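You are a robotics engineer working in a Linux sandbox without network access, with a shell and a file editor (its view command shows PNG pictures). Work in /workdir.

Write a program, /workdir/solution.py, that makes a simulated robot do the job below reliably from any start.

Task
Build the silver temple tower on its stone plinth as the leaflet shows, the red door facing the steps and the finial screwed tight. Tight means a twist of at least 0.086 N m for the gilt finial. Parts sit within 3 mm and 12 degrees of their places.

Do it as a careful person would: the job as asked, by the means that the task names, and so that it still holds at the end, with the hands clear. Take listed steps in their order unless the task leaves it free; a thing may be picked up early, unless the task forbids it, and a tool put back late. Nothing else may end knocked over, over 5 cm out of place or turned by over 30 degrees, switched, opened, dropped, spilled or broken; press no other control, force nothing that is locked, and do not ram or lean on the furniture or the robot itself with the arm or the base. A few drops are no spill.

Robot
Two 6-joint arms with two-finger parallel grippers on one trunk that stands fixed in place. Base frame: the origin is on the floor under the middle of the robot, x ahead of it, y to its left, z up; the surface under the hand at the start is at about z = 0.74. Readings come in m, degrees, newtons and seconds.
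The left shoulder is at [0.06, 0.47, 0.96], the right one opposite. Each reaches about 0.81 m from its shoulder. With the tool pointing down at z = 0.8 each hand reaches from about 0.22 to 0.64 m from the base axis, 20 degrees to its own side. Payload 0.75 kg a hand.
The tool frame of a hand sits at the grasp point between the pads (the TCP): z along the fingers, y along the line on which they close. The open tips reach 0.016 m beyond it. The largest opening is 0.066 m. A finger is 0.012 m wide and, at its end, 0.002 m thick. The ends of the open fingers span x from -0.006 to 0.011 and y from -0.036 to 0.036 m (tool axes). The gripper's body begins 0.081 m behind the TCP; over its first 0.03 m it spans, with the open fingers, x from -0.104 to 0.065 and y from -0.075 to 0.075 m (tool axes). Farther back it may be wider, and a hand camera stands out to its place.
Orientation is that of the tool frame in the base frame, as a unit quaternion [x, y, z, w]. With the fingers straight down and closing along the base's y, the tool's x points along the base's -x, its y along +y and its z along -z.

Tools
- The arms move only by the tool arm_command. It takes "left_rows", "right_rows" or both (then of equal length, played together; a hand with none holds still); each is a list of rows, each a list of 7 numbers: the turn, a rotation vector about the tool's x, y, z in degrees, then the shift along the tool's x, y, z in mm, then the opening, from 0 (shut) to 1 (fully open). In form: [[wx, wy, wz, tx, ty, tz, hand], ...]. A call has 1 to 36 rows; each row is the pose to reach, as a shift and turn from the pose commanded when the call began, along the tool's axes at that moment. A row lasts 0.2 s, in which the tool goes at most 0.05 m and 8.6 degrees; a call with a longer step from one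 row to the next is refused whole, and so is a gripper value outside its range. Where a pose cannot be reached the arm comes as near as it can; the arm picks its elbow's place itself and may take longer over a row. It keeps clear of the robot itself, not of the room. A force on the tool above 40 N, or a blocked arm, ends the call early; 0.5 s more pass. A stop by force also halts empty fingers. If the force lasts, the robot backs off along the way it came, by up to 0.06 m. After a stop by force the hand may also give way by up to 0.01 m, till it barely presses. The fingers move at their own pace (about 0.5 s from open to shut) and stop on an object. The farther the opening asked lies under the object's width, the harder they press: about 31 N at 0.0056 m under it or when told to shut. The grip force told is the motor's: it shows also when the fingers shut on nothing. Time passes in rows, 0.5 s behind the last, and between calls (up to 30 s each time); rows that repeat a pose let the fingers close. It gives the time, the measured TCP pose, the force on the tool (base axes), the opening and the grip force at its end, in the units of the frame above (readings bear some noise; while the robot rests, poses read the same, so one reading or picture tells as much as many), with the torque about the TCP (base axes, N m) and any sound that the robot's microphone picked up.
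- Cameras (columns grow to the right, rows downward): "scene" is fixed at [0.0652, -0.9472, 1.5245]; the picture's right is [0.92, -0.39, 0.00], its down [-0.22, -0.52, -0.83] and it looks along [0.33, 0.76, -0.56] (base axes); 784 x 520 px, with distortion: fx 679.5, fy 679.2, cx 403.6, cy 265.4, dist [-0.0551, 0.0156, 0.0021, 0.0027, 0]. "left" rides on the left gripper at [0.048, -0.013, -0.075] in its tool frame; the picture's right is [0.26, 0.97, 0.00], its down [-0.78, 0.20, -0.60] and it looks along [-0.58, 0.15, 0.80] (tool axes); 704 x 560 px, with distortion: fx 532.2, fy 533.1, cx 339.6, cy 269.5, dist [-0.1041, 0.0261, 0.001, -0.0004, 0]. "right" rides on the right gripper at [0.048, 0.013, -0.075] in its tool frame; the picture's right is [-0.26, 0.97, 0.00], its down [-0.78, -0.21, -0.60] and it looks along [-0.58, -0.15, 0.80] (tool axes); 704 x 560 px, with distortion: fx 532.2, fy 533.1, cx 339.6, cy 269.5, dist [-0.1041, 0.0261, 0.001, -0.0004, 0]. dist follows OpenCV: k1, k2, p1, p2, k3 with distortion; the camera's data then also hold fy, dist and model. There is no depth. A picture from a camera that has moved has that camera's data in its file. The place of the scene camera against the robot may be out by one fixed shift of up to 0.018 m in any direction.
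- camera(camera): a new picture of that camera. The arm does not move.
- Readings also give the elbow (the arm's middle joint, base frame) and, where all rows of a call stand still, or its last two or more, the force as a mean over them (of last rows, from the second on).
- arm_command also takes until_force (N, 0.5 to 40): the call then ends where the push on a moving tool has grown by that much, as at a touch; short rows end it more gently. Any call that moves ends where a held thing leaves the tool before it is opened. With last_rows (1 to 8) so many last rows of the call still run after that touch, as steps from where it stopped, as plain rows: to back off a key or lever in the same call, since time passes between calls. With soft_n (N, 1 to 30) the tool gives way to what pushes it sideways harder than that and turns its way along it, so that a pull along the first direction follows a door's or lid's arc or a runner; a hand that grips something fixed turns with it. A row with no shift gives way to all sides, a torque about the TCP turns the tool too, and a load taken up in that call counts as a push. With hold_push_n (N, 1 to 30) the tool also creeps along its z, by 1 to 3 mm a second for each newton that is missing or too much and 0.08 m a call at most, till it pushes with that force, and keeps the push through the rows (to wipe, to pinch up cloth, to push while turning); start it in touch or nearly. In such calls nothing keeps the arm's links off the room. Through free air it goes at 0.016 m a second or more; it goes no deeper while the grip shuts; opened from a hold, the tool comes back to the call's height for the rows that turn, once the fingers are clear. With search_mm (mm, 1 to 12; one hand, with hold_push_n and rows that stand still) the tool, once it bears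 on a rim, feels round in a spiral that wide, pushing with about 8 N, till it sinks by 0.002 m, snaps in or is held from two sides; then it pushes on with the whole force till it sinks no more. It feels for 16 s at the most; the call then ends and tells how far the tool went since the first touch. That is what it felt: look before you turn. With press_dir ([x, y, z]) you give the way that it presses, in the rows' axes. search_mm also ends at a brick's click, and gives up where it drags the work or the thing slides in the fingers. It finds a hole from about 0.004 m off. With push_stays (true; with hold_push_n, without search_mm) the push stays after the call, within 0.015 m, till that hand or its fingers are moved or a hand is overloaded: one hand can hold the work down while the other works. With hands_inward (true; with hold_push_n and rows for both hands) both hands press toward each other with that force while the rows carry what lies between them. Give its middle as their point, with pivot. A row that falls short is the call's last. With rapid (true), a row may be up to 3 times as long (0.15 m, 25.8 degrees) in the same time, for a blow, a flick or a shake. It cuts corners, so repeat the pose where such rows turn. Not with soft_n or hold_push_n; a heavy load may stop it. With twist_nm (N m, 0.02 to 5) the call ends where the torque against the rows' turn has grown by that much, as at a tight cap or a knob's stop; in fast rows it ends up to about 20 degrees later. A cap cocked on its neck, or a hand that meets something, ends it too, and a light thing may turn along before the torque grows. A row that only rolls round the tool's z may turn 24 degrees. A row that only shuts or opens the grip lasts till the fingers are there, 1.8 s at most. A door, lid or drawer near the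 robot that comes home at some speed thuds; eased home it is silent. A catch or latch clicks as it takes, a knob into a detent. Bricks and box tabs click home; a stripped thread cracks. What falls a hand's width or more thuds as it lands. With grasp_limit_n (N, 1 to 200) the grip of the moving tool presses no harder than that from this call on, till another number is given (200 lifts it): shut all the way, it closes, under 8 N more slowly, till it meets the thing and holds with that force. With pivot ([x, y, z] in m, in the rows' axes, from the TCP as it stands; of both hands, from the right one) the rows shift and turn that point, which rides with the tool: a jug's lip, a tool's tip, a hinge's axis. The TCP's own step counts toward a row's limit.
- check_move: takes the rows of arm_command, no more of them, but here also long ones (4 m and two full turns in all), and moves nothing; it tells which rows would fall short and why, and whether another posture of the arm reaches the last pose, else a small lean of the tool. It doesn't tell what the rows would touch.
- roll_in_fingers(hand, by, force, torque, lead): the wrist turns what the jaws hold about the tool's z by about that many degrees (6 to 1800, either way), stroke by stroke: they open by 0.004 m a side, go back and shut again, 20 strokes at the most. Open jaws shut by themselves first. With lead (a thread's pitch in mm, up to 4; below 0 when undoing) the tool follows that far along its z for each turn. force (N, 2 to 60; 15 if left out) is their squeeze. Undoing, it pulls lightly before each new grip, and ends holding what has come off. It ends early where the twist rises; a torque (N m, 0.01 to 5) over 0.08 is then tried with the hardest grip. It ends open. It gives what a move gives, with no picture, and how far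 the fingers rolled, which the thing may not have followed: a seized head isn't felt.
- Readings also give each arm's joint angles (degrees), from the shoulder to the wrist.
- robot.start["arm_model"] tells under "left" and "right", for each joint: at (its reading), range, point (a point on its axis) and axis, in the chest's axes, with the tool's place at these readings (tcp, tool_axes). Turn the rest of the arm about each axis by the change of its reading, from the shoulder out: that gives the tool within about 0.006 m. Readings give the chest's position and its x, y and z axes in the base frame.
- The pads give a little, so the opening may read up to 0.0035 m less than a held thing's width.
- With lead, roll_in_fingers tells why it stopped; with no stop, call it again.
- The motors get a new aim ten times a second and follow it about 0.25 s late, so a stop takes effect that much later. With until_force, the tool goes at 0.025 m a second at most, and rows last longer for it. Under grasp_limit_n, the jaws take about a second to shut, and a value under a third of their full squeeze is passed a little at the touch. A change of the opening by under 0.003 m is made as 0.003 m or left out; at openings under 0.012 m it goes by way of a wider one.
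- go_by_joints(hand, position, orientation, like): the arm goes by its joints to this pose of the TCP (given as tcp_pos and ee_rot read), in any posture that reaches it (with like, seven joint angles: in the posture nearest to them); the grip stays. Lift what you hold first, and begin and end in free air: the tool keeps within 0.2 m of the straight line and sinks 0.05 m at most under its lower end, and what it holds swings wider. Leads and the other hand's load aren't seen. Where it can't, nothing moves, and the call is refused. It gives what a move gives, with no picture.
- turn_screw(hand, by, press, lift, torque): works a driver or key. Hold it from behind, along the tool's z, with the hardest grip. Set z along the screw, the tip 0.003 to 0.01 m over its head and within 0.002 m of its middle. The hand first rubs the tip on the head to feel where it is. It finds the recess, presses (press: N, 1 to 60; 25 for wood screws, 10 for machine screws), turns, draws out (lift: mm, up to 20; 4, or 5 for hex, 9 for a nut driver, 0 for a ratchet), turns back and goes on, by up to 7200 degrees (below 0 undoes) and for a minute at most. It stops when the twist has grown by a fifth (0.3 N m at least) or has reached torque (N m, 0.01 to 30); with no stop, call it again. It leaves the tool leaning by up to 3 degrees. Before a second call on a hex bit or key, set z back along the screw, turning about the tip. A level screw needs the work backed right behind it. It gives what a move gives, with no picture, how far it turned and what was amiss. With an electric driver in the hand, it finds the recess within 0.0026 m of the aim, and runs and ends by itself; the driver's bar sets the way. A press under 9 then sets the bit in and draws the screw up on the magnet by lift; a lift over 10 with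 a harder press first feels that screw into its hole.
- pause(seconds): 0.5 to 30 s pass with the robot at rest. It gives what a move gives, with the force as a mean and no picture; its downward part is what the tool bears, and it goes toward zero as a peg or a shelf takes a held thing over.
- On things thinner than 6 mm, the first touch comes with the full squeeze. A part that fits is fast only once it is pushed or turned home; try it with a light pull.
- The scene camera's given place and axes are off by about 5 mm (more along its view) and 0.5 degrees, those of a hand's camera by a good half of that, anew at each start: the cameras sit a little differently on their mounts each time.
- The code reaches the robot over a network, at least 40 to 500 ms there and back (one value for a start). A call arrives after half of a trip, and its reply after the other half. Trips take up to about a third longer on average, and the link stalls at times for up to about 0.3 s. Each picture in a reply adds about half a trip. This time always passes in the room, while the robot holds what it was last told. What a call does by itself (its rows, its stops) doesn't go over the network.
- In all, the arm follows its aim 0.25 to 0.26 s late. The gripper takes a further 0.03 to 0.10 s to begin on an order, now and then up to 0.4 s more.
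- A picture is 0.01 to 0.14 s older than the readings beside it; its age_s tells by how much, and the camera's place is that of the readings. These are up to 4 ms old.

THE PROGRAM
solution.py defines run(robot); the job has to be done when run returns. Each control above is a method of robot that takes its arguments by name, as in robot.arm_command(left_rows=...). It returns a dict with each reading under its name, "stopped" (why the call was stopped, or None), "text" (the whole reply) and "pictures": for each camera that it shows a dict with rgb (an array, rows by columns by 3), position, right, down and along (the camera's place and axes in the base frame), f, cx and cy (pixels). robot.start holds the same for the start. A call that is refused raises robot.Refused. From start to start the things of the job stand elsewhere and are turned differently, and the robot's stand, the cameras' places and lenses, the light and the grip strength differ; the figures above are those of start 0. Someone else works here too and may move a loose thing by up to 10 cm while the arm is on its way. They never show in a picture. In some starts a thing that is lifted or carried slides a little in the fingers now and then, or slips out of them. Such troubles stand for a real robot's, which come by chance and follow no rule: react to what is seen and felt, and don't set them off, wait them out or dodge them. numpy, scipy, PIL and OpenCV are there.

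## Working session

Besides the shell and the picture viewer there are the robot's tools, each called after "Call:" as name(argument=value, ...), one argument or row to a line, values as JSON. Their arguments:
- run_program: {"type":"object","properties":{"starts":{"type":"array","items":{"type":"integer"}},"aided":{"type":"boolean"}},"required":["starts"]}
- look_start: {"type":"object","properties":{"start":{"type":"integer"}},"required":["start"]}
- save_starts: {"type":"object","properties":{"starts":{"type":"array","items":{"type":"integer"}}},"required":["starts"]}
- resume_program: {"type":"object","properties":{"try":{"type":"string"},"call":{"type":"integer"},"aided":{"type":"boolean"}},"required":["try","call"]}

Start 0 reads:
time_s: 0.0
left_tcp_pos: [0.2652, 0.1186, 1.0905]
left_ee_rot: [0.0, 1.0, 0.005, -0.003]
left_force: [0.1, 0.1, 0.5]
left_wrist_torque: [-0.03, 0.02, -0.02]
left_opening: 0.0659
left_grasp_force: 0.0
left_joint angles: [59.7, 10.4, 0.0, 70.8, 0.0, 99.5, 59.7]
left_elbow: [0.1167, 0.3721, 1.244]
right_tcp_pos: [0.2739, -0.0953, 1.0734]
right_ee_rot: [-0.001, 1.0, -0.005, -0.003]
right_force: [0.2, 0.0, -0.1]
right_wrist_torque: [-0.05, 0.03, 0.01]
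right_opening: 0.0659
right_grasp_force: 0.0
right_joint angles: [60.3, 15.3, 0.0, 67.2, 0.0, 98.3, 60.2]
right_elbow: [0.1281, -0.3511, 1.2339]
chest position: [-0.0, -0.0, 0.96]
chest axes: [[1.0, -0.0002, 0.0], [0.0002, 1.0, 0.0], [0.0, 0.0, 1.0]]
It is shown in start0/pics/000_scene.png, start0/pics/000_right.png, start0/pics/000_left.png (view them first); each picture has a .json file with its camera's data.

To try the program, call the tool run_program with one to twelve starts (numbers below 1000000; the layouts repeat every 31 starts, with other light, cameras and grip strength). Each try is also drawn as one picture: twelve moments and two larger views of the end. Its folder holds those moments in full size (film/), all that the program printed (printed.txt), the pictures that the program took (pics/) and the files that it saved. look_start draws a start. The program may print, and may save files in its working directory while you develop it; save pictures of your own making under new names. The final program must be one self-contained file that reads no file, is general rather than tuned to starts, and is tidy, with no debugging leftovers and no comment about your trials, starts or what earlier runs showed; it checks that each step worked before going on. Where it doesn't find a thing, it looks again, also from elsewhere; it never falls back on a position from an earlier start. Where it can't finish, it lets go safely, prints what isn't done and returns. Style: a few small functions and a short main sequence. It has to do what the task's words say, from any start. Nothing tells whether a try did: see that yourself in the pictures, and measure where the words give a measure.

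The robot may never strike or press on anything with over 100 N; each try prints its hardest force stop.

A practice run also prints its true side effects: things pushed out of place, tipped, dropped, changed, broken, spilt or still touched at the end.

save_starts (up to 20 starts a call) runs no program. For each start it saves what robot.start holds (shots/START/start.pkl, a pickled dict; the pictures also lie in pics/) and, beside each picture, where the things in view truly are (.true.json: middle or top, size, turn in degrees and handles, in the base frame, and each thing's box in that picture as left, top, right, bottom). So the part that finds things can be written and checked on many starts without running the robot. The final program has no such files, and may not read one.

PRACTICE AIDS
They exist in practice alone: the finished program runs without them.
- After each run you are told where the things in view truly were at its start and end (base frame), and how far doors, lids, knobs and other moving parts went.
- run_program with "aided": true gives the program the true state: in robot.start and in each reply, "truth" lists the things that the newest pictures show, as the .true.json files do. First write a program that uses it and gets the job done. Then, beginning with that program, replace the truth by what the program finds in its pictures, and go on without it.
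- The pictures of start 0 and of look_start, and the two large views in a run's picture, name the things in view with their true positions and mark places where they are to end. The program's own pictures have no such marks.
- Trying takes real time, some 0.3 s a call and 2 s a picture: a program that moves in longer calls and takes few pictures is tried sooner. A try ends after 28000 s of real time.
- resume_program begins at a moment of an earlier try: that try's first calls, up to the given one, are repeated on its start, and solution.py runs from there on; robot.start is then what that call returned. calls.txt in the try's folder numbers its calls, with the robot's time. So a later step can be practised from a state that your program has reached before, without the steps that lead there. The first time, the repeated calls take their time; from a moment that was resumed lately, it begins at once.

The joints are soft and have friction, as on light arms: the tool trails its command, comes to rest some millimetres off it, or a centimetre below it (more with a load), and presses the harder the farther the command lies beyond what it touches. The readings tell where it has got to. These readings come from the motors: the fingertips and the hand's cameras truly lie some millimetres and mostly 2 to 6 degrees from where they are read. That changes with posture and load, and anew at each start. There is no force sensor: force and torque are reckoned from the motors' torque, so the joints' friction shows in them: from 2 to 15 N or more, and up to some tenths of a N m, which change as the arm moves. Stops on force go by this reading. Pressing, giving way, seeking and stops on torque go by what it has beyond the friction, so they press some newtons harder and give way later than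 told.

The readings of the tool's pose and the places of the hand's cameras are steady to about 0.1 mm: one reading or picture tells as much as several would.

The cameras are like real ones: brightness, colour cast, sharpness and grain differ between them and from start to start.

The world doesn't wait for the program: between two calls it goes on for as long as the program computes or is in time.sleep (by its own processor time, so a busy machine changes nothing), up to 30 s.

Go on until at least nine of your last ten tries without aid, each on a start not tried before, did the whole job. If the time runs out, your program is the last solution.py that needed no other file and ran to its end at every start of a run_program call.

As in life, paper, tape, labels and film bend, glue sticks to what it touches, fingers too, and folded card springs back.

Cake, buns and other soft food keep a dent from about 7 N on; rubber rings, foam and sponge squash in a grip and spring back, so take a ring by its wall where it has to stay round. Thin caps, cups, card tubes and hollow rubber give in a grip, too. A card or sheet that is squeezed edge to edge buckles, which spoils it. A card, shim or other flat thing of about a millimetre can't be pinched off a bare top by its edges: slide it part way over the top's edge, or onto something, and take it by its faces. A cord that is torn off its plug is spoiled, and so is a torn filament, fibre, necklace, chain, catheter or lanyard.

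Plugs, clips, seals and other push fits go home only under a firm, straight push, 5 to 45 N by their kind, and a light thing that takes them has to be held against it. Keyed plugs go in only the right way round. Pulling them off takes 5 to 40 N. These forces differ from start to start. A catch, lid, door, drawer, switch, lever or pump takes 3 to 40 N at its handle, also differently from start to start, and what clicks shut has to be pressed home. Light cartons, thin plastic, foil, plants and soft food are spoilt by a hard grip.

```bash
cd /workdir; ls -laR . | head -50; cat start0/pics/*.json; nproc; free -g; python3 -c "import cv2,numpy,scipy;print(cv2.__version__,numpy.__version__,scipy.__version__)"; pip list 2>/dev/null
```

```text
.:
total 16
drwxr-xr-x  4 agent agent 4096 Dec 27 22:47 .
drwxr-xr-x 22 root  root  4096 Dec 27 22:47 ..
drwxr-xr-x  2 agent agent 4096 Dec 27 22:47 pics
drwxr-xr-x  3 agent agent 4096 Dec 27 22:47 start0

./pics:
total 8
drwxr-xr-x 2 agent agent 4096 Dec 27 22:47 .
drwxr-xr-x 4 agent agent 4096 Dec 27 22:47 ..

./start0:
total 12
drwxr-xr-x 3 agent agent 4096 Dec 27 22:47 .
drwxr-xr-x 4 agent agent 4096 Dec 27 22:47 ..
drwxr-xr-x 2 agent agent 4096 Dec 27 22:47 pics

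./start0/pics:
total 1692
drwxr-xr-x 2 agent agent   4096 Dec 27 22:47 .
drwxr-xr-x 3 agent agent   4096 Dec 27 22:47 ..
-rw-r--r-- 1 agent agent    273 Jan  1  1970 000_left.json
-rw-r--r-- 1 agent agent 568492 Jan  1  1970 000_left.png
-rw-r--r-- 1 agent agent    279 Jan  1  1970 000_right.json
-rw-r--r-- 1 agent agent 455763 Jan  1  1970 000_right.png
-rw-r--r-- 1 agent agent    276 Jan  1  1970 000_scene.json
-rw-r--r-- 1 agent agent 683887 Jan  1  1970 000_scene.png
{"position": [0.2175, 0.1052, 1.1649], "right": [-0.2551, 0.9669, 0.0107], "down": [0.7789, 0.1988, 0.5948], "along": [0.573, 0.16, -0.8038], "f": 532.2, "cx": 339.6, "cy": 269.5, "fy": 533.1, "dist": [-0.1041, 0.0261, 0.001, -0.0004, 0], "model": "radial", "age_s": 0.045}{"position": [0.2251, -0.0822, 1.1485], "right": [0.2551, 0.9668, -0.0125], "down": [0.7787, -0.1977, 0.5954], "along": [0.5732, -0.1616, -0.8034], "f": 532.2, "cx": 339.6, "cy": 269.5, "fy": 533.1, "dist": [-0.1041, 0.0261, 0.001, -0.0004, 0], "model": "radial", "age_s": 0.036}{"position": [0.0652, -0.9472, 1.5245], "right": [0.9189, -0.3945, 0.0], "down": [-0.2218, -0.5167, -0.827], "along": [0.3263, 0.7599, -0.5623], "f": 679.5, "cx": 403.6, "cy": 265.4, "fy": 679.2, "dist": [-0.0551, 0.0156, 0.0021, 0.0027, 0], "model": "radial", "age_s": 0.048}2
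               total        used        free      shared  buff/cache   available
Mem:               3           0           3           0           0           3
Swap:              0           0           0
4.12.0 2.3.5 1.16.1
```

View /workdir/start0/pics/000_scene.png

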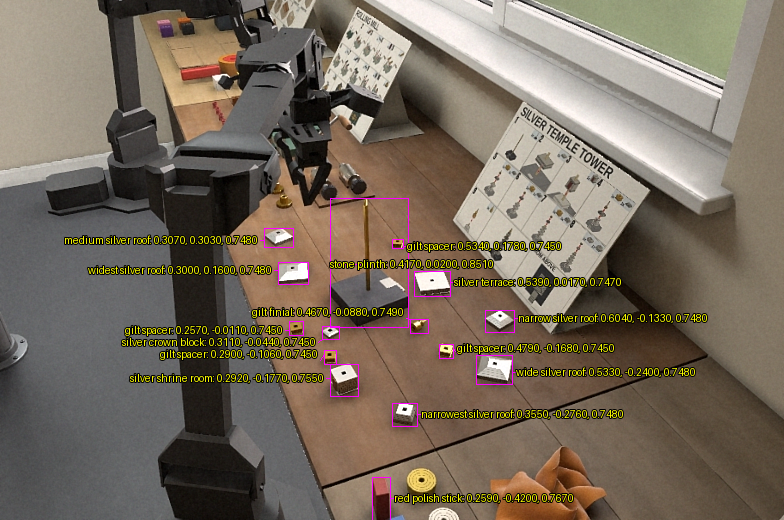

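View /workdir/start0/pics/000_right.png

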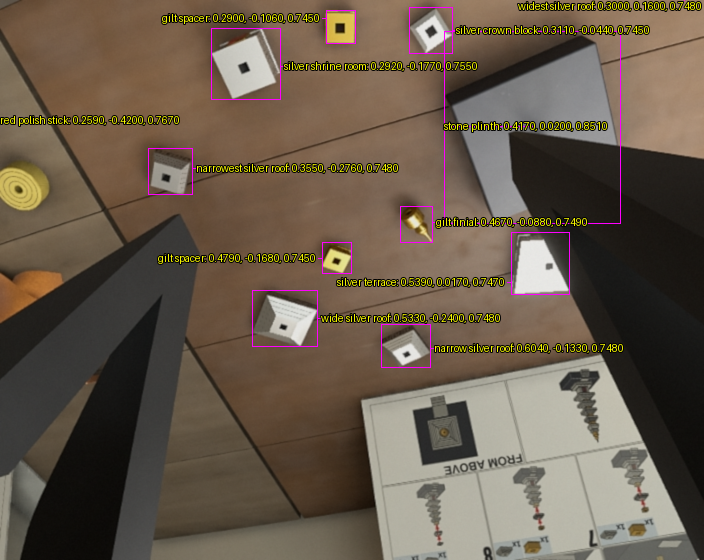

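View /workdir/start0/pics/000_left.png

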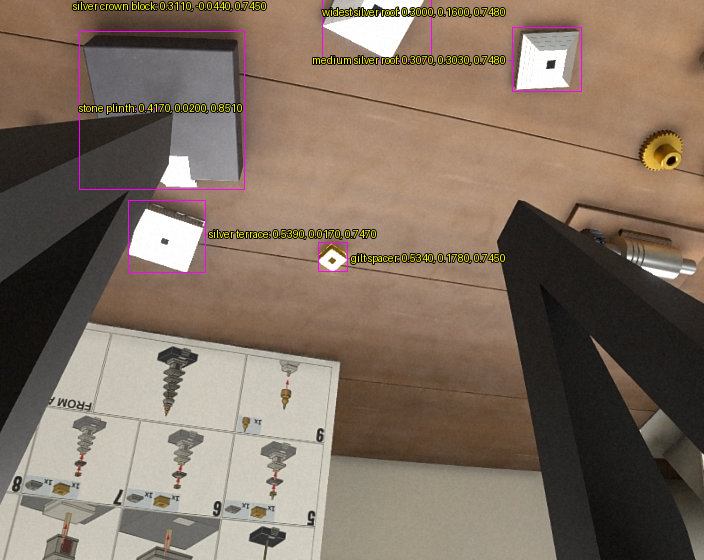

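Call:
save_starts(
  starts=[0,1,2,3,4,5,6,7,8,9,10,11,12,13,14,15,16,17,18,19],
)

```text
shots/0: start.pkl, pics/000_scene.true.json, pics/000_right.true.json, pics/000_left.true.json
shots/1: start.pkl, pics/000_scene.true.json, pics/000_right.true.json, pics/000_left.true.json
shots/2: start.pkl, pics/000_scene.true.json, pics/000_right.true.json, pics/000_left.true.json
shots/3: start.pkl, pics/000_scene.true.json, pics/000_right.true.json, pics/000_left.true.json
shots/4: start.pkl, pics/000_scene.true.json, pics/000_right.true.json, pics/000_left.true.json
shots/5: start.pkl, pics/000_scene.true.json, pics/000_right.true.json, pics/000_left.true.json
shots/6: start.pkl, pics/000_scene.true.json, pics/000_right.true.json, pics/000_left.true.json
shots/7: start.pkl, pics/000_scene.true.json, pics/000_right.true.json, pics/000_left.true.json
shots/8: start.pkl, pics/000_scene.true.json, pics/000_right.true.json, pics/000_left.true.json
shots/9: start.pkl, pics/000_scene.true.json, pics/000_right.true.json, pics/000_left.true.json
shots/10: start.pkl, pics/000_scene.true.json, pics/000_right.true.json, pics/000_left.true.json
shots/11: start.pkl, pics/000_scene.true.json, pics/000_right.true.json, pics/000_left.true.json
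shots/12: start.pkl, pics/000_scene.true.json, pics/000_right.true.json, pics/000_left.true.json
shots/13: start.pkl, pics/000_scene.true.json, pics/000_right.true.json, pics/000_left.true.json
shots/14: start.pkl, pics/000_scene.true.json, pics/000_right.true.json, pics/000_left.true.json
shots/15: start.pkl, pics/000_scene.true.json, pics/000_right.true.json, pics/000_left.true.json
shots/16: start.pkl, pics/000_scene.true.json, pics/000_right.true.json, pics/000_left.true.json
shots/17: start.pkl, pics/000_scene.true.json, pics/000_right.true.json, pics/000_left.true.json
shots/18: start.pkl, pics/000_scene.true.json, pics/000_right.true.json, pics/000_left.true.json
shots/19: start.pkl, pics/000_scene.true.json, pics/000_right.true.json, pics/000_left.true.json
```

Call:
save_starts(
  starts=[20,21,22,23,24,25,26,27,28,29,30],
)

```text
shots/20: start.pkl, pics/000_scene.true.json, pics/000_right.true.json, pics/000_left.true.json
shots/21: start.pkl, pics/000_scene.true.json, pics/000_right.true.json, pics/000_left.true.json
shots/22: start.pkl, pics/000_scene.true.json, pics/000_right.true.json, pics/000_left.true.json
shots/23: start.pkl, pics/000_scene.true.json, pics/000_right.true.json, pics/000_left.true.json
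shots/24: start.pkl, pics/000_scene.true.json, pics/000_right.true.json, pics/000_left.true.json
shots/25: start.pkl, pics/000_scene.true.json, pics/000_right.true.json, pics/000_left.true.json
shots/26: start.pkl, pics/000_scene.true.json, pics/000_right.true.json, pics/000_left.true.json
shots/27: start.pkl, pics/000_scene.true.json, pics/000_right.true.json, pics/000_left.true.json
shots/28: start.pkl, pics/000_scene.true.json, pics/000_right.true.json, pics/000_left.true.json
shots/29: start.pkl, pics/000_scene.true.json, pics/000_right.true.json, pics/000_left.true.json
shots/30: start.pkl, pics/000_scene.true.json, pics/000_right.true.json, pics/000_left.true.json
```

```bash
cd /workdir; ls -la shots/0 shots/0/pics; python3 -c "
import json
for t in json.load(open('shots/0/pics/000_scene.true.json')) if isinstance(json.load(open('shots/0/pics/000_scene.true.json')),list) else json.load(open('shots/0/pics/000_scene.true.json')).items(): print(t)
"; python3 -c "
import pickle
s=pickle.load(open('shots/0/start.pkl','rb'))
for k,v in s.items():
    if k=='pictures':
        for c,p in v.items(): print(c,{a:(b.shape if a=='rgb' else b) for a,b in p.items()})
    else: print(k,repr(v))
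"
```

```text
shots/0:
total 3524
drwxr-xr-x  3 agent agent    4096 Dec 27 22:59 .
drwxr-xr-x 33 agent agent    4096 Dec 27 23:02 ..
drwxr-xr-x  2 agent agent    4096 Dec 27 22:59 pics
-rw-r--r--  1 agent agent 3593461 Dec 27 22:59 start.pkl

shots/0/pics:
total 1716
drwxr-xr-x 2 agent agent   4096 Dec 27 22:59 .
drwxr-xr-x 3 agent agent   4096 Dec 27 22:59 ..
-rw-r--r-- 1 agent agent    273 Jan  1  1970 000_left.json
-rw-r--r-- 1 agent agent 589270 Jan  1  1970 000_left.png
-rw-r--r-- 1 agent agent   2386 Jan  1  1970 000_left.true.json
-rw-r--r-- 1 agent agent    279 Jan  1  1970 000_right.json
-rw-r--r-- 1 agent agent 445236 Jan  1  1970 000_right.png
-rw-r--r-- 1 agent agent   2558 Jan  1  1970 000_right.true.json
-rw-r--r-- 1 agent agent    276 Jan  1  1970 000_scene.json
-rw-r--r-- 1 agent agent 685918 Jan  1  1970 000_scene.png
-rw-r--r-- 1 agent agent   2653 Jan  1  1970 000_scene.true.json
('time_s', 0.0)
('things', [{'name': 'stone plinth', 'centre': [0.417, 0.02, 0.851], 'size': [0.11, 0.128, 0.222], 'yaw': 99.0, 'tilt': 0, 'foot_top_z': [0.74, 0.962], 'box': [330, 198, 408, 327]}, {'name': 'silver terrace', 'centre': [0.539, 0.017, 0.747], 'size': [0.058, 0.058, 0.014], 'yaw': -13.0, 'tilt': 0, 'foot_top_z': [0.74, 0.754], 'box': [414, 271, 450, 296]}, {'name': 'silver shrine room', 'centre': [0.292, -0.177, 0.755], 'size': [0.034, 0.034, 0.03], 'yaw': -87.0, 'tilt': 0, 'foot_top_z': [0.74, 0.77], 'box': [330, 364, 358, 396]}, {'name': 'widest silver roof', 'centre': [0.3, 0.16, 0.748], 'size': [0.058, 0.058, 0.017], 'yaw': -104.0, 'tilt': 0, 'foot_top_z': [0.74, 0.757], 'box': [278, 262, 308, 284]}, {'name': 'gilt spacer', 'centre': [0.257, -0.011, 0.745], 'size': [0.02, 0.02, 0.011], 'yaw': -95.0, 'tilt': 0, 'foot_top_z': [0.74, 0.751], 'box': [289, 321, 303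, 335]}, {'name': 'wide silver roof', 'centre': [0.533, -0.24, 0.748], 'size': [0.051, 0.051, 0.017], 'yaw': -129.0, 'tilt': 0, 'foot_top_z': [0.74, 0.757], 'box': [476, 355, 512, 384]}, {'name': 'gilt spacer', 'centre': [0.534, 0.178, 0.745], 'size': [0.02, 0.02, 0.011], 'yaw': 150.0, 'tilt': 0, 'foot_top_z': [0.74, 0.751], 'box': [392, 239, 403, 248]}, {'name': 'medium silver roof', 'centre': [0.307, 0.303, 0.748], 'size': [0.044, 0.044, 0.017], 'yaw': -74.0, 'tilt': 0, 'foot_top_z': [0.74, 0.757], 'box': [264, 228, 293, 247]}, {'name': 'gilt spacer', 'centre': [0.29, -0.106, 0.745], 'size': [0.02, 0.02, 0.011], 'yaw': 72.0, 'tilt': 0, 'foot_top_z': [0.74, 0.751], 'box': [324, 350, 336, 364]}, {'name': 'narrow silver roof', 'centre': [0.604, -0.133, 0.748], 'size': [0.037, 0.037, 0.017], 'yaw': 16.0, 'tilt': 0, 'foot_top_z': [0.74, 0.757], 'box': [485, 310, 514, 332]}, {'name': 'gilt spacer', 'centre': [0.479, -0.168, 0.745], 'size': [0.02, 0.02, 0.011], 'yaw': 140.0, 'tilt': 0, 'foot_top_z': [0.74, 0.751], 'box': [439, 344, 453, 358]}, {'name': 'narrowest silver roof', 'centre': [0.355, -0.276, 0.748], 'size': [0.03, 0.03, 0.017], 'yaw': 144.0, 'tilt': 0, 'foot_top_z': [0.74, 0.757], 'box': [392, 403, 417, 426]}, {'name': 'silver crown block', 'centre': [0.311, -0.044, 0.745], 'size': [0.022, 0.022, 0.01], 'yaw': 19.0, 'tilt': 0, 'foot_top_z': [0.74, 0.75], 'box': [322, 326, 339, 339]}, {'name': 'gilt finial', 'centre': [0.467, -0.088, 0.749], 'size': [0.017, 0.018, 0.036], 'yaw': 21.0, 'tilt': 90, 'foot_top_z': [0.74, 0.757], 'box': [410, 319, 428, 333]}, {'name': 'red polish stick', 'centre': [0.259, -0.42, 0.767], 'size': [0.028, 0.018, 0.055], 'yaw': -100.0, 'tilt': 0, 'foot_top_z': [0.74, 0.795], 'box': [372, 477, 390, 521]}])
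stopped None
text 'time_s: 0.0\nleft_tcp_pos: [0.2652, 0.1186, 1.0905]\nleft_ee_rot: [0.0, 1.0, 0.005, -0.003]\nleft_force: [0.1, 0.1, 0.5]\nleft_wrist_torque: [-0.03, 0.02, -0.02]\nleft_opening: 0.0659\nleft_grasp_force: 0.0\nleft_joint angles: [59.7, 10.4, 0.0, 70.8, 0.0, 99.5, 59.7]\nleft_elbow: [0.1167, 0.3721, 1.244]\nright_tcp_pos: [0.2739, -0.0953, 1.0734]\nright_ee_rot: [-0.001, 1.0, -0.005, -0.003]\nright_force: [0.2, 0.0, -0.1]\nright_wrist_torque: [-0.05, 0.03, 0.01]\nright_opening: 0.0659\nright_grasp_force: 0.0\nright_joint angles: [60.3, 15.3, 0.0, 67.2, 0.0, 98.3, 60.2]\nright_elbow: [0.1281, -0.3511, 1.2339]\nchest position: [-0.0, -0.0, 0.96]\nchest axes: [[1.0, -0.0002, 0.0], [0.0002, 1.0, 0.0], [0.0, 0.0, 1.0]]'
time_s 0.0
left_tcp_pos [0.2652, 0.1186, 1.0905]
left_ee_rot [0.0, 1.0, 0.005, -0.003]
left_force [0.1, 0.1, 0.5]
left_wrist_torque [-0.03, 0.02, -0.02]
left_opening 0.0659
left_grasp_force 0.0
left_joint angles [59.7, 10.4, 0.0, 70.8, 0.0, 99.5, 59.7]
left_elbow [0.1167, 0.3721, 1.244]
right_tcp_pos [0.2739, -0.0953, 1.0734]
right_ee_rot [-0.001, 1.0, -0.005, -0.003]
right_force [0.2, 0.0, -0.1]
right_wrist_torque [-0.05, 0.03, 0.01]
right_opening 0.0659
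right_grasp_force 0.0
right_joint angles [60.3, 15.3, 0.0, 67.2, 0.0, 98.3, 60.2]
right_elbow [0.1281, -0.3511, 1.2339]
chest position [-0.0, -0.0, 0.96]
chest axes [[1.0, -0.0002, 0.0], [0.0002, 1.0, 0.0], [0.0, 0.0, 1.0]]
scene {'position': array([ 0.0652, -0.9472,  1.5245]), 'right': array([ 0.9189, -0.3945,  0.    ]), 'down': array([-0.2218, -0.5167, -0.827 ]), 'along': array([ 0.3263,  0.7599, -0.5623]), 'f': 679.5, 'cx': 403.6, 'cy': 265.4, 'fy': 679.2, 'dist': array([-0.0551,  0.0156,  0.0021,  0.0027,  0.    ]), 'model': 'radial', 'age_s': 0.048, 'rgb': (520, 784, 3)}
right {'position': array([ 0.2251, -0.0822,  1.1485]), 'right': array([ 0.2551,  0.9668, -0.0125]), 'down': array([ 0.7787, -0.1977,  0.5954]), 'along': array([ 0.5732, -0.1616, -0.8034]), 'f': 532.2, 'cx': 339.6, 'cy': 269.5, 'fy': 533.1, 'dist': array([-0.1041,  0.0261,  0.001 , -0.0004,  0.    ]), 'model': 'radial', 'age_s': 0.036, 'rgb': (560, 704, 3)}
left {'position': array([0.2175, 0.1052, 1.1649]), 'right': array([-0.2551,  0.9669,  0.0107]), 'down': array([0.7789, 0.1988, 0.5948]), 'along': array([ 0.573 ,  0.16  , -0.8038]), 'f': 532.2, 'cx': 339.6, 'cy': 269.5, 'fy': 533.1, 'dist': array([-0.1041,  0.0261,  0.001 , -0.0004,  0.    ]), 'model': 'radial', 'age_s': 0.045, 'rgb': (560, 704, 3)}
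arm_model {'left': {'at': [59.73, 10.43, 0.0, 70.75, 0.01, 99.53, 59.67], 'range': [[-175.0, 175.0], [-104.0, 70.0], [0.0, 0.0], [2.0, 178.0], [-175.0, 175.0], [-105.0, 126.0], [-175.0, 175.0]], 'point': [[0.06, 0.47, -0.048], [0.06, 0.47, 0.0], [0.06, 0.47, 0.0], [0.1169, 0.3725, 0.2843], [0.2166, 0.2018, 0.3149], [0.2664, 0.1165, 0.3302], [0.2657, 0.1176, 0.2255]], 'axis': [[0.0, 0.0, -1.0], [0.8636, 0.5041, 0.0], [0.0, 0.0, 0.0], [0.8636, 0.5041, 0.0], [-0.4982, 0.8534, -0.1532], [0.8636, 0.5041, -0.0001], [0.0064, -0.0107, 0.9999]], 'slides': [False, False, False, False, False, False, False], 'tcp': [0.2652, 0.1186, 0.1305], 'tool_axes': [[-1.0, 0.0002, 0.0056], [0.0002, 0.9999, 0.0107], [-0.0056, 0.0107, -0.9999]]}, 'right': {'at': [60.29, 15.29, 0.0, 67.15, 0.0, 98.27, 60.16], 'range': [[-175.0, 175.0], [-104.0, 70.0], [0.0, 0.0], [2.0, 178.0], [-175.0, 175.0], [-105.0, 126.0], [-175.0, 175.0]], 'point': [[0.06, -0.47, -0.0481], [0.06, -0.47, 0.0], [0.06, -0.47, 0.0], [0.1277, -0.3514, 0.2737], [0.2259, -0.1792, 0.3], [0.2751, -0.0931, 0.3131], [0.2744, -0.0942, 0.2084]], 'axis': [[0.0, 0.0, 1.0], [-0.8685, 0.4956, 0.0], [0.0, 0.0, 0.0], [-0.8685, 0.4956, 0.0], [0.4913, 0.861, 0.1315], [-0.8685, 0.4956, 0.0], [-0.0062, -0.0108, -0.9999]], 'slides': [False, False, False, False, False, False, False], 'tcp': [0.2739, -0.0952, 0.1134], 'tool_axes': [[-1.0, -0.0015, 0.0054], [-0.0015, 0.9999, -0.0108], [-0.0054, -0.0108, -0.9999]]}}
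```

```bash
cd /workdir; mkdir -p v; python3 -c "
import cv2,numpy as np
ims=[cv2.imread(f'shots/{i}/pics/000_scene.png') for i in range(31)]
for k in range(0,31,6):
    g=ims[k:k+6]
    while len(g)<6: g.append(np.zeros_like(ims[0]))
    cv2.imwrite(f'v/sc{k}.png',np.vstack([np.hstack(g[0:2]),np.hstack(g[2:4]),np.hstack(g[4:6])]))
im=ims[0]
cv2.imwrite('v/a.png',cv2.resize(im[80:350,440:670],None,fx=5,fy=5,interpolation=cv2.INTER_CUBIC))
"
```

```text
(no output)
```

View /workdir/v/sc0.png

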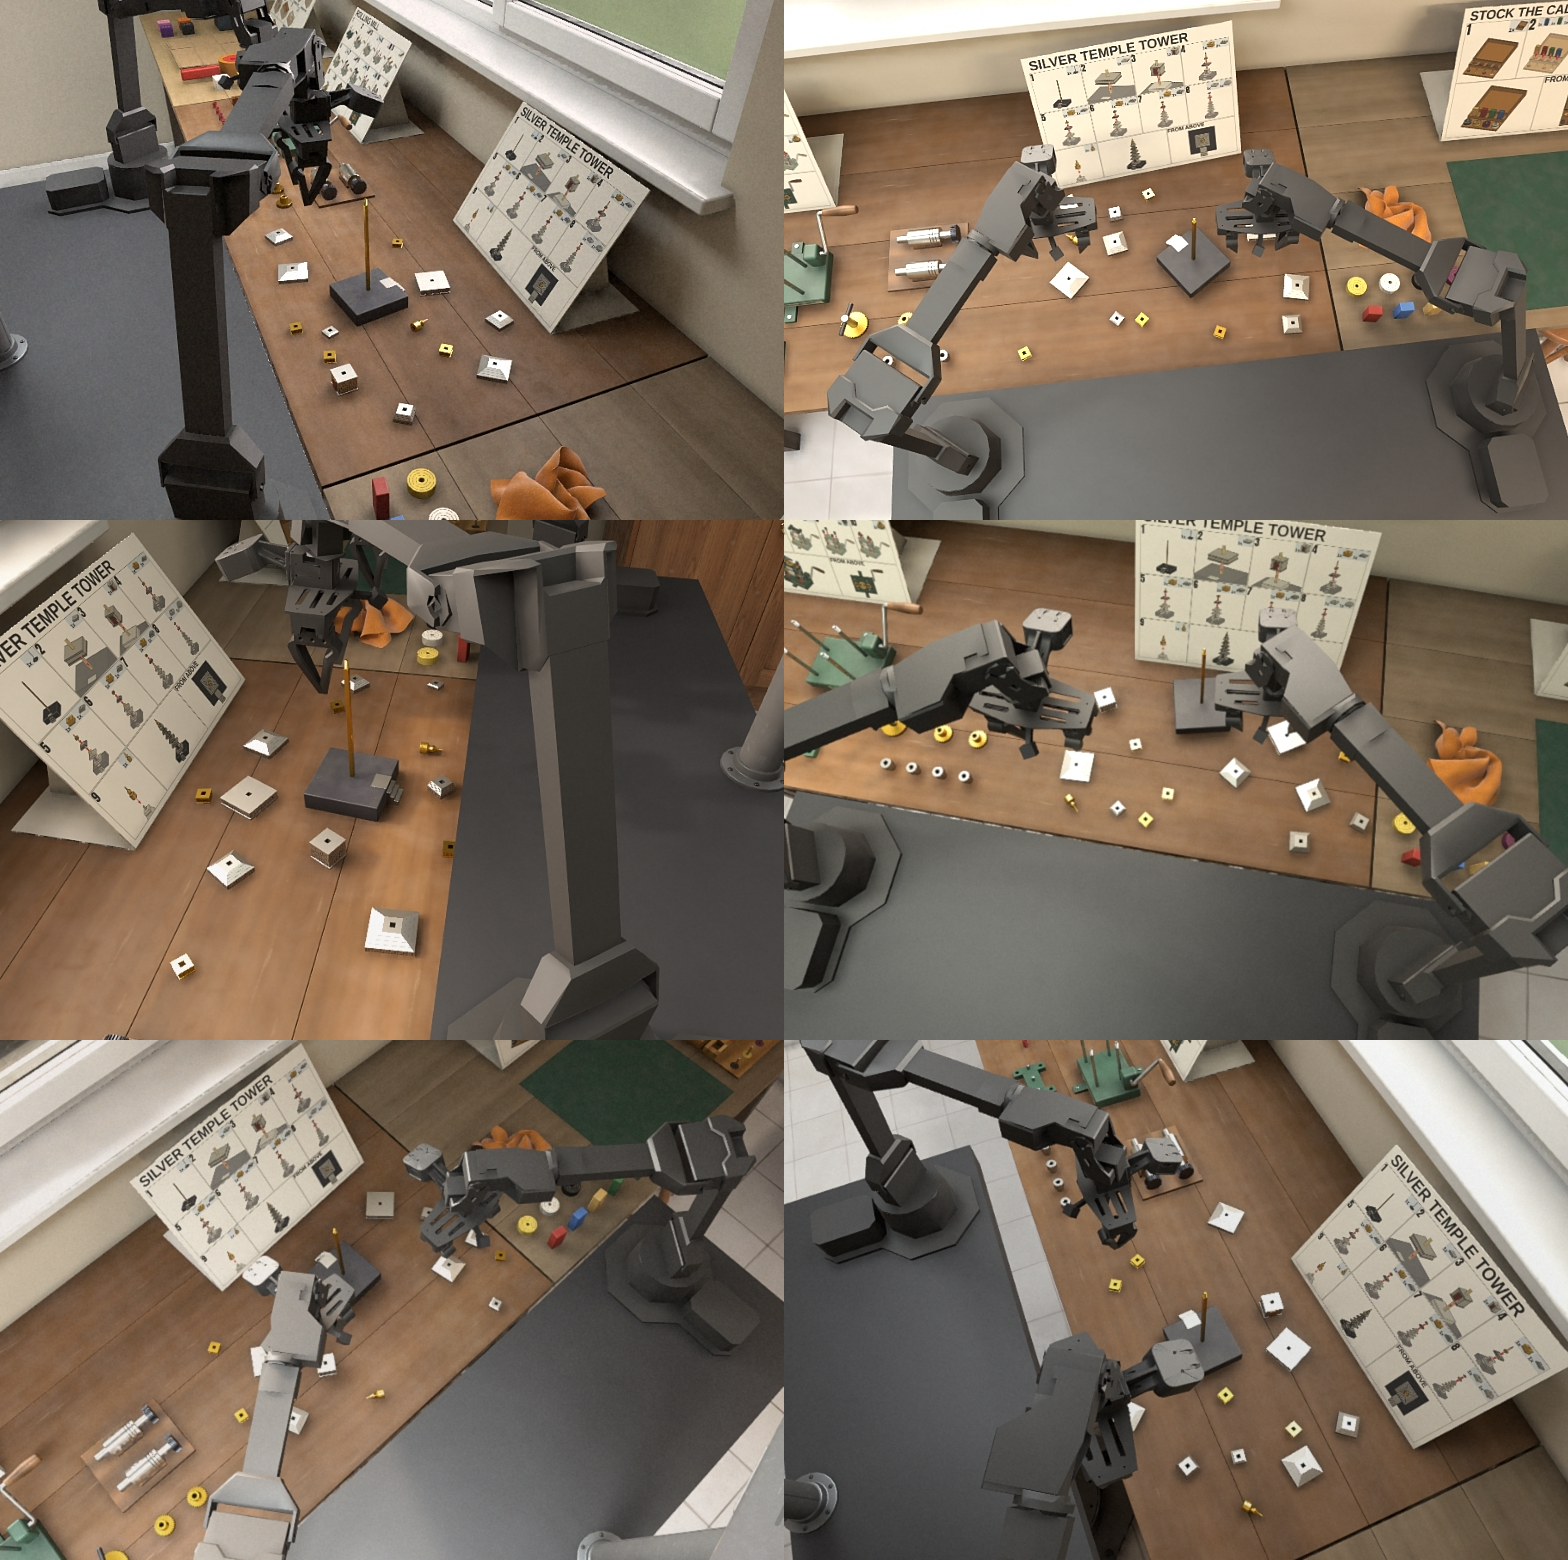

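View /workdir/v/a.png

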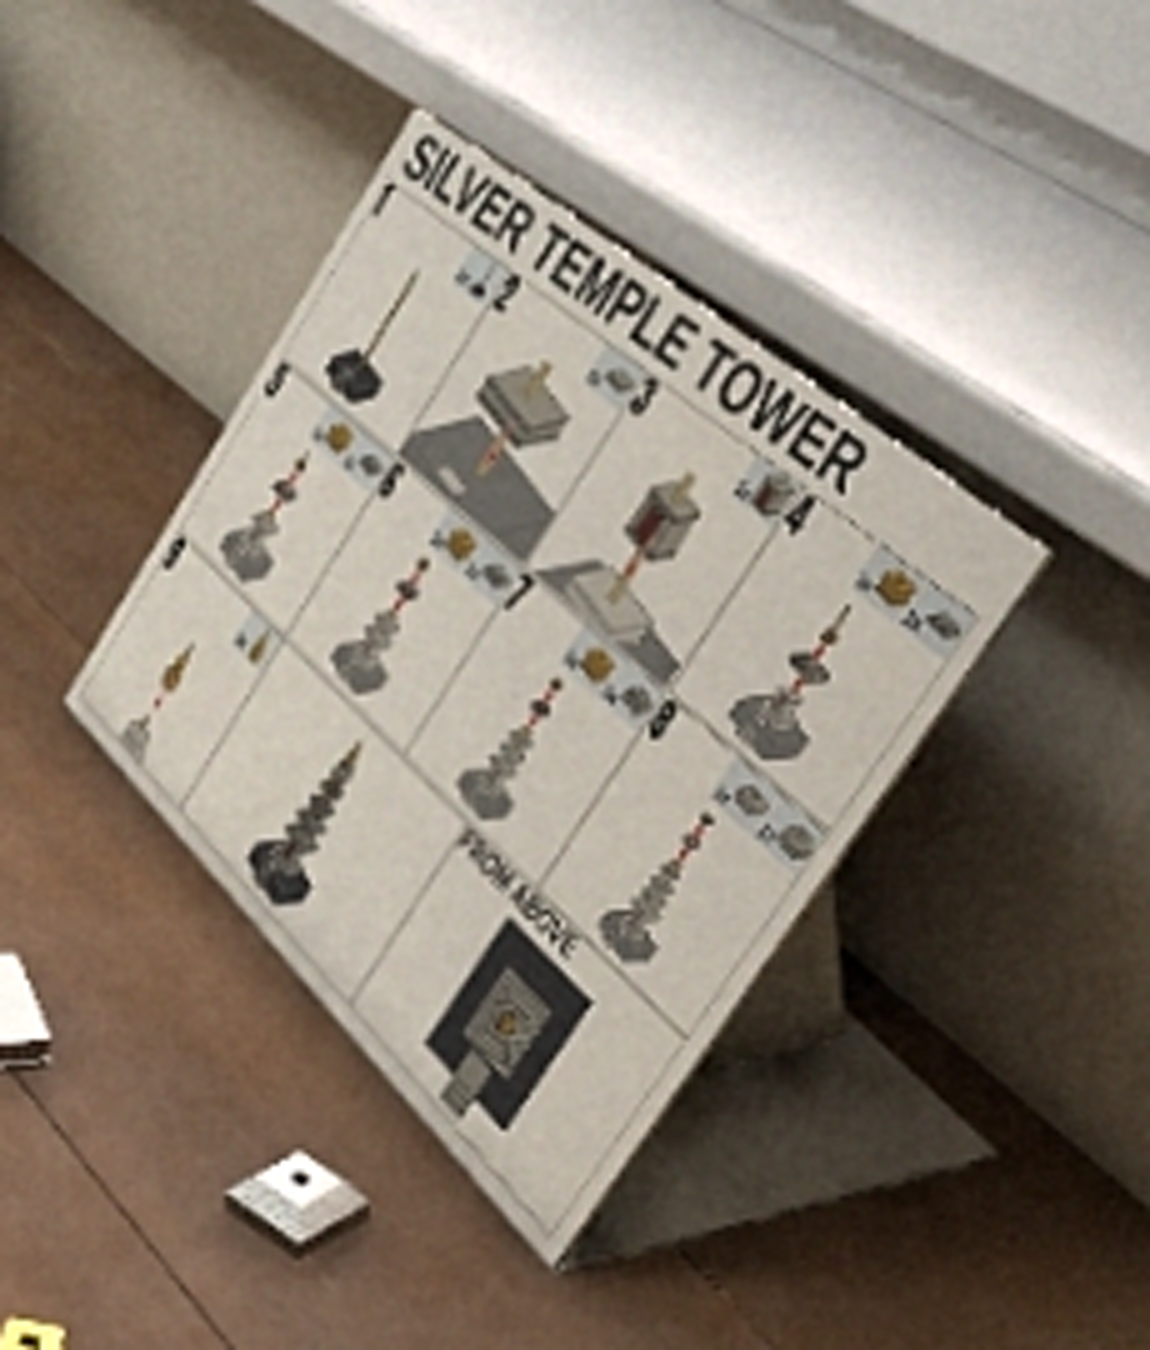

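```bash
cd /workdir; cat > tr.py <<'E'
import json,pickle,numpy as np
def truth(i):
    out={}
    for c in ('scene','left','right'):
        for t in json.load(open(f'shots/{i}/pics/000_{c}.true.json'))['things']:
            out[(t['name'],tuple(t['centre']))]=t
    return list(out.values())
def start(i): return pickle.load(open(f'shots/{i}/start.pkl','rb'))
E
python3 -c "
from tr import *
import collections
P=collections.defaultdict(list)
for i in range(31):
    T=truth(i); s=start(i)
    pl=[t for t in T if t['name']=='stone plinth']
    fi=[t for t in T if t['name']=='gilt finial']
    print(i,len(T),[(t['centre'],t['yaw'],t['foot_top_z']) for t in pl],[(t['centre'],t['yaw'],t['tilt']) for t in fi],s['pictures']['scene']['position'],s['pictures']['scene']['f'],s['pictures']['left']['f'],s['left_tcp_pos'],s['right_tcp_pos'],s['chest position'], s['arm_model']['left']['point'][1])
    for t in T: P[t['name']].append(t['centre']+t['size']+[t['tilt']])
for k,v in P.items():
    v=np.array(v); print(k,len(v),v.min(0),v.max(0))
"
```

```text
0 15 [([0.417, 0.02, 0.851], 99.0, [0.74, 0.962])] [([0.467, -0.088, 0.749], 21.0, 90)] [ 0.0652 -0.9472  1.5245] 679.5 532.2 [0.2652, 0.1186, 1.0905] [0.2739, -0.0953, 1.0734] [-0.0, -0.0, 0.96] [0.06, 0.47, 0.0]
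1 16 [([0.425, 0.028, 0.851], 125.0, [0.74, 0.962])] [([0.502, 0.272, 0.749], 53.0, 90)] [-0.0899  0.095   2.0593] 679.5 532.2 [0.3366, 0.2483, 1.0845] [0.3461, -0.0757, 0.9949] [-0.0001, 0.0001, 0.96] [0.06, 0.47, 0.0]
2 16 [([0.329, 0.026, 0.851], -97.0, [0.74, 0.962])] [([0.235, -0.079, 0.749], 178.0, 90)] [0.1718 0.7192 1.3929] 657.5 532.2 [0.3389, 0.102, 0.9986] [0.3279, -0.133, 1.0194] [0.0001, 0.0, 0.9599] [0.06, 0.47, 0.0]
3 16 [([0.502, -0.097, 0.851], 13.0, [0.74, 0.962])] [([0.257, 0.122, 0.749], -134.0, 90)] [ 0.0453 -0.1349  1.6747] 502.1 532.2 [0.2772, 0.0862, 1.0581] [0.3662, -0.2015, 0.9993] [-0.0001, -0.0001, 0.9599] [0.06, 0.47, 0.0]
4 16 [([0.509, -0.042, 0.851], 93.0, [0.74, 0.962])] [([0.274, 0.078, 0.749], 63.0, 90)] [0.0085 0.2536 2.0262] 679.5 532.2 [0.3334, 0.1186, 1.0347] [0.3155, -0.1612, 1.0557] [-0.0, -0.0001, 0.96] [0.06, 0.47, 0.0]
5 16 [([0.465, 0.051, 0.851], -176.0, [0.74, 0.962])] [([0.43, -0.257, 0.749], -53.0, 90)] [ 0.3033 -0.2984  1.6945] 542.9 532.2 [0.3714, 0.1923, 0.9911] [0.2646, -0.1195, 1.0762] [-0.0001, -0.0002, 0.9599] [0.06, 0.47, 0.0]
6 16 [([0.402, 0.05, 0.851], 172.0, [0.74, 0.962])] [([0.332, -0.055, 0.749], 147.0, 90)] [ 0.0487 -0.0613  2.0991] 679.5 532.2 [0.3093, 0.1732, 1.0556] [0.2862, -0.048, 1.0556] [-0.0001, -0.0001, 0.9598] [0.06, 0.47, 0.0]
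7 16 [([0.476, -0.097, 0.851], -1.0, [0.74, 0.962])] [([0.391, 0.156, 0.749], 171.0, 90)] [-0.0927  0.0754  2.0022] 679.5 532.2 [0.3634, 0.2062, 0.9847] [0.271, -0.1041, 1.0757] [-0.0, -0.0001, 0.96] [0.06, 0.47, 0.0]
8 16 [([0.369, -0.037, 0.851], 161.0, [0.74, 0.962])] [([0.361, 0.176, 0.749], 161.0, 90)] [0.2942 0.5632 1.4538] 650.4 532.2 [0.2743, 0.093, 1.0711] [0.3582, -0.2162, 1.0551] [-0.0001, 0.0, 0.9601] [0.06, 0.47, 0.0]
9 16 [([0.352, 0.173, 0.851], 75.0, [0.74, 0.962])] [([0.217, 0.019, 0.749], 107.0, 90)] [-0.0551  0.1958  2.0676] 657.9 532.2 [0.3903, 0.2983, 1.0142] [0.2826, -0.0673, 1.0809] [-0.0001, -0.0, 0.9599] [0.06, 0.47, 0.0]
10 16 [([0.383, -0.073, 0.851], -179.0, [0.74, 0.962])] [([0.607, -0.105, 0.749], -35.0, 90)] [-0.0606  0.2075  2.0317] 679.5 532.2 [0.28, 0.076, 1.0531] [0.3212, -0.1492, 1.0261] [-0.0001, 0.0001, 0.96] [0.06, 0.47, 0.0]
11 16 [([0.591, 0.051, 0.851], 82.0, [0.74, 0.962])] [([0.416, 0.304, 0.749], -90.0, 90)] [ 0.3092 -0.1058  1.6848] 503.7 532.2 [0.3519, 0.2261, 1.0475] [0.3488, -0.0603, 1.0163] [-0.0001, -0.0, 0.9599] [0.06, 0.47, 0.0]
12 16 [([0.472, 0.078, 0.851], -84.0, [0.74, 0.962])] [([0.349, 0.314, 0.749], 2.0, 90)] [0.2291 0.0107 1.7674] 594.4 532.2 [0.3156, 0.3202, 1.009] [0.3499, -0.0495, 0.9584] [0.0001, 0.0001, 0.9598] [0.06, 0.47, 0.0]
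13 16 [([0.473, 0.105, 0.851], -7.0, [0.74, 0.962])] [([0.272, -0.032, 0.749], 63.0, 90)] [0.1761 0.1269 1.7815] 621.5 532.2 [0.4131, 0.3572, 0.9957] [0.3494, -0.0597, 1.027] [0.0, -0.0001, 0.9599] [0.06, 0.47, 0.0]
14 16 [([0.418, 0.015, 0.851], 180.0, [0.74, 0.962])] [([0.386, 0.195, 0.749], 21.0, 90)] [ 0.1797 -0.0105  1.7444] 545.3 532.2 [0.2986, 0.1905, 1.0925] [0.3353, -0.1131, 0.9921] [0.0, 0.0, 0.9599] [0.06, 0.47, 0.0]
15 16 [([0.393, 0.033, 0.851], -18.0, [0.74, 0.962])] [([0.317, 0.177, 0.749], -149.0, 90)] [ 0.0196 -0.9551  1.5186] 679.5 532.2 [0.3108, 0.1703, 1.0721] [0.3504, -0.0498, 0.9961] [-0.0, -0.0, 0.9601] [0.06, 0.47, 0.0]
16 16 [([0.546, 0.041, 0.851], -136.0, [0.74, 0.962])] [([0.395, 0.104, 0.749], -149.0, 90)] [ 0.3201 -0.1299  1.6829] 573.0 532.2 [0.3184, 0.1563, 1.0418] [0.3331, -0.1205, 1.0303] [0.0001, -0.0001, 0.96] [0.06, 0.47, 0.0]
17 16 [([0.43, -0.1, 0.851], -125.0, [0.74, 0.962])] [([0.416, 0.048, 0.749], 60.0, 90)] [0.1972 0.6649 1.3763] 658.5 532.2 [0.2663, 0.1156, 1.0759] [0.3785, -0.1777, 0.997] [0.0, 0.0001, 0.9601] [0.06, 0.47, 0.0]
18 16 [([0.446, -0.055, 0.851], -97.0, [0.74, 0.962])] [([0.253, 0.048, 0.749], -62.0, 90)] [0.0826 0.0984 1.7126] 517.8 532.2 [0.3929, 0.2436, 1.0018] [0.341, -0.0931, 0.986] [-0.0001, 0.0, 0.96] [0.06, 0.47, 0.0]
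19 16 [([0.444, -0.049, 0.851], -174.0, [0.74, 0.962])] [([0.273, 0.216, 0.749], -118.0, 90)] [0.0698 0.0747 1.7379] 595.5 532.2 [0.3227, 0.1461, 1.0194] [0.312, -0.1679, 1.0794] [-0.0001, 0.0001, 0.9601] [0.06, 0.47, 0.0]
20 16 [([0.283, 0.265, 0.851], 170.0, [0.74, 0.962])] [([0.592, 0.107, 0.749], -163.0, 90)] [ 0.2206 -0.3164  1.7077] 534.6 532.2 [0.3502, 0.2292, 1.0069] [0.2827, -0.0664, 1.0392] [0.0001, 0.0001, 0.9602] [0.06, 0.47, 0.0]
21 16 [([0.431, 0.021, 0.851], -76.0, [0.74, 0.962])] [([0.497, 0.281, 0.749], 99.0, 90)] [0.0339 0.1206 2.0857] 666.4 532.2 [0.3228, 0.1471, 1.0327] [0.3804, -0.1739, 0.9941] [0.0001, -0.0001, 0.96] [0.06, 0.47, 0.0]
22 16 [([0.419, 0.052, 0.851], -98.0, [0.74, 0.962])] [([0.261, -0.105, 0.749], 130.0, 90)] [ 0.2348 -0.0947  1.702 ] 601.7 532.2 [0.3216, 0.1486, 1.0122] [0.2816, -0.0707, 1.0616] [-0.0001, 0.0, 0.96] [0.06, 0.47, 0.0]
23 16 [([0.41, -0.05, 0.851], 83.0, [0.74, 0.962])] [([0.407, -0.172, 0.749], 137.0, 90)] [ 0.3157 -0.593   1.5423] 558.7 532.2 [0.3216, 0.1489, 1.0281] [0.2744, -0.0938, 1.0583] [0.0, -0.0001, 0.96] [0.06, 0.47, 0.0]
24 16 [([0.34, 0.036, 0.851], -92.0, [0.74, 0.962])] [([0.458, 0.292, 0.749], -67.0, 90)] [0.1885 0.0388 1.7595] 568.5 532.2 [0.3597, 0.2132, 1.0201] [0.3271, -0.1343, 0.9956] [-0.0002, -0.0001, 0.9601] [0.06, 0.47, 0.0]
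25 16 [([0.476, 0.02, 0.851], -165.0, [0.74, 0.962])] [([0.494, 0.246, 0.749], -67.0, 90)] [ 0.1982 -0.8425  1.1241] 643.2 532.2 [0.3372, 0.108, 1.041] [0.3733, -0.1874, 1.014] [0.0, -0.0001, 0.9598] [0.06, 0.47, 0.0]
26 16 [([0.439, -0.02, 0.851], -2.0, [0.74, 0.962])] [([0.412, 0.288, 0.749], 16.0, 90)] [ 0.1913 -0.1917  1.6976] 634.3 532.2 [0.3653, 0.2048, 1.0478] [0.2803, -0.0744, 1.0796] [-0.0001, 0.0, 0.96] [0.06, 0.47, 0.0]
27 16 [([0.565, -0.025, 0.851], -156.0, [0.74, 0.962])] [([0.462, -0.202, 0.749], 14.0, 90)] [-0.0631 -0.1044  2.0247] 679.5 532.2 [0.3535, 0.2242, 1.0773] [0.3399, -0.0992, 1.0121] [0.0, 0.0, 0.96] [0.06, 0.47, 0.0]
28 16 [([0.396, 0.065, 0.851], 171.0, [0.74, 0.962])] [([0.3, -0.184, 0.749], 82.0, 90)] [0.2976 0.1917 1.6384] 594.8 532.2 [0.2719, 0.1008, 1.0744] [0.321, -0.1494, 1.0094] [-0.0002, 0.0001, 0.96] [0.06, 0.47, 0.0]
29 16 [([0.445, -0.002, 0.851], -55.0, [0.74, 0.962])] [([0.308, -0.083, 0.749], -44.0, 90)] [ 0.2844 -0.0636  1.7328] 450.0 532.2 [0.3562, 0.2195, 1.0494] [0.335, -0.1136, 0.9864] [-0.0, 0.0, 0.9601] [0.06, 0.47, 0.0]
30 16 [([0.502, 0.068, 0.851], 92.0, [0.74, 0.962])] [([0.41, -0.047, 0.749], 134.0, 90)] [0.3299 0.029  1.755 ] 541.0 532.2 [0.4125, 0.3005, 1.0631] [0.276, -0.0899, 1.0674] [0.0001, -0.0002, 0.9598] [0.06, 0.47, 0.0]
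stone plinth 31 [ 0.283 -0.1    0.851  0.11   0.128  0.222  0.   ] [0.591 0.265 0.851 0.11  0.128 0.222 0.   ]
silver terrace 31 [ 0.207 -0.308  0.747  0.058  0.058  0.014  0.   ] [0.609 0.111 0.747 0.058 0.058 0.014 0.   ]
silver shrine room 31 [ 0.208 -0.202  0.755  0.034  0.034  0.03   0.   ] [0.643 0.34  0.755 0.034 0.034 0.03  0.   ]
widest silver roof 31 [0.24  0.041 0.748 0.058 0.058 0.017 0.   ] [0.651 0.441 0.748 0.058 0.058 0.017 0.   ]
gilt spacer 124 [ 0.185 -0.385  0.745  0.02   0.02   0.011  0.   ] [0.662 0.417 0.745 0.02  0.02  0.011 0.   ]
wide silver roof 31 [ 0.204 -0.341  0.748  0.051  0.051  0.017  0.   ] [0.611 0.221 0.748 0.051 0.051 0.017 0.   ]
medium silver roof 31 [ 0.202 -0.188  0.748  0.044  0.044  0.017  0.   ] [0.615 0.414 0.748 0.044 0.044 0.017 0.   ]
narrow silver roof 31 [ 0.221 -0.313  0.748  0.037  0.037  0.017  0.   ] [0.643 0.071 0.748 0.037 0.037 0.017 0.   ]
narrowest silver roof 31 [ 0.209 -0.422  0.748  0.03   0.03   0.017  0.   ] [0.613 0.268 0.748 0.03  0.03  0.017 0.   ]
silver crown block 31 [ 0.216 -0.318  0.745  0.022  0.022  0.01   0.   ] [0.629 0.325 0.745 0.022 0.022 0.01  0.   ]
gilt finial 31 [ 2.17e-01 -2.57e-01  7.49e-01  1.70e-02  1.80e-02  3.60e-02  9.00e+01] [6.07e-01 3.14e-01 7.49e-01 1.70e-02 1.80e-02 3.60e-02 9.00e+01]
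red polish stick 20 [ 0.209 -0.47   0.767  0.028  0.018  0.055  0.   ] [ 0.309 -0.32   0.767  0.028  0.018  0.055  0.   ]
yellow calico mop 19 [ 0.275 -0.455  0.748  0.039  0.039  0.016  0.   ] [ 0.375 -0.255  0.748  0.039  0.039  0.016  0.   ]
leaflet 1 [ 0.688 -0.14   0.873  0.42   0.193  0.265  0.   ] [ 0.688 -0.14   0.873  0.42   0.193  0.265  0.   ]
knurled steel nut 6 [0.272 0.34  0.753 0.02  0.02  0.026 0.   ] [0.322 0.49  0.753 0.02  0.02  0.026 0.   ]
small brass gear 9 [0.307 0.395 0.752 0.034 0.034 0.024 0.   ] [0.407 0.545 0.752 0.034 0.034 0.024 0.   ]
steel roller 5 [4.10e-01 4.75e-01 7.65e-01 3.50e-02 3.50e-02 1.30e-01 9.00e+01] [4.60e-01 5.75e-01 7.65e-01 3.50e-02 3.50e-02 1.30e-01 9.00e+01]
white finishing mop 1 [ 0.325 -0.325  0.748  0.039  0.039  0.016  0.   ] [ 0.325 -0.325  0.748  0.039  0.039  0.016  0.   ]
```

Call:
look_start(
  start=2,
)

```text
time_s: 0.0
left_tcp_pos: [0.3389, 0.102, 0.9986]
left_ee_rot: [0.0, 1.0, 0.006, -0.004]
left_force: [0.2, -0.5, 0.0]
left_wrist_torque: [-0.03, 0.01, -0.01]
left_opening: 0.066
left_grasp_force: 0.1
left_joint angles: [52.8, 21.5, 0.0, 72.2, 0.0, 87.2, 52.8]
left_elbow: [0.1601, 0.338, 1.2169]
right_tcp_pos: [0.3279, -0.133, 1.0194]
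right_ee_rot: [-0.001, 1.0, -0.004, -0.004]
right_force: [0.4, -0.6, -0.2]
right_wrist_torque: [0.0, 0.02, 0.02]
right_opening: 0.066
right_grasp_force: 0.0
right_joint angles: [51.5, 14.6, 0.0, 78.4, 0.0, 87.6, 51.4]
right_elbow: [0.143, -0.366, 1.235]
chest position: [0.0001, 0.0, 0.9599]
chest axes: [[1.0, -0.0002, 0.0], [0.0002, 1.0, 0.0], [0.0, 0.0, 1.0]]
pictures: runs/003_start2/pics/000_scene.png, runs/003_start2/pics/000_right.png, runs/003_start2/pics/000_left.png
```

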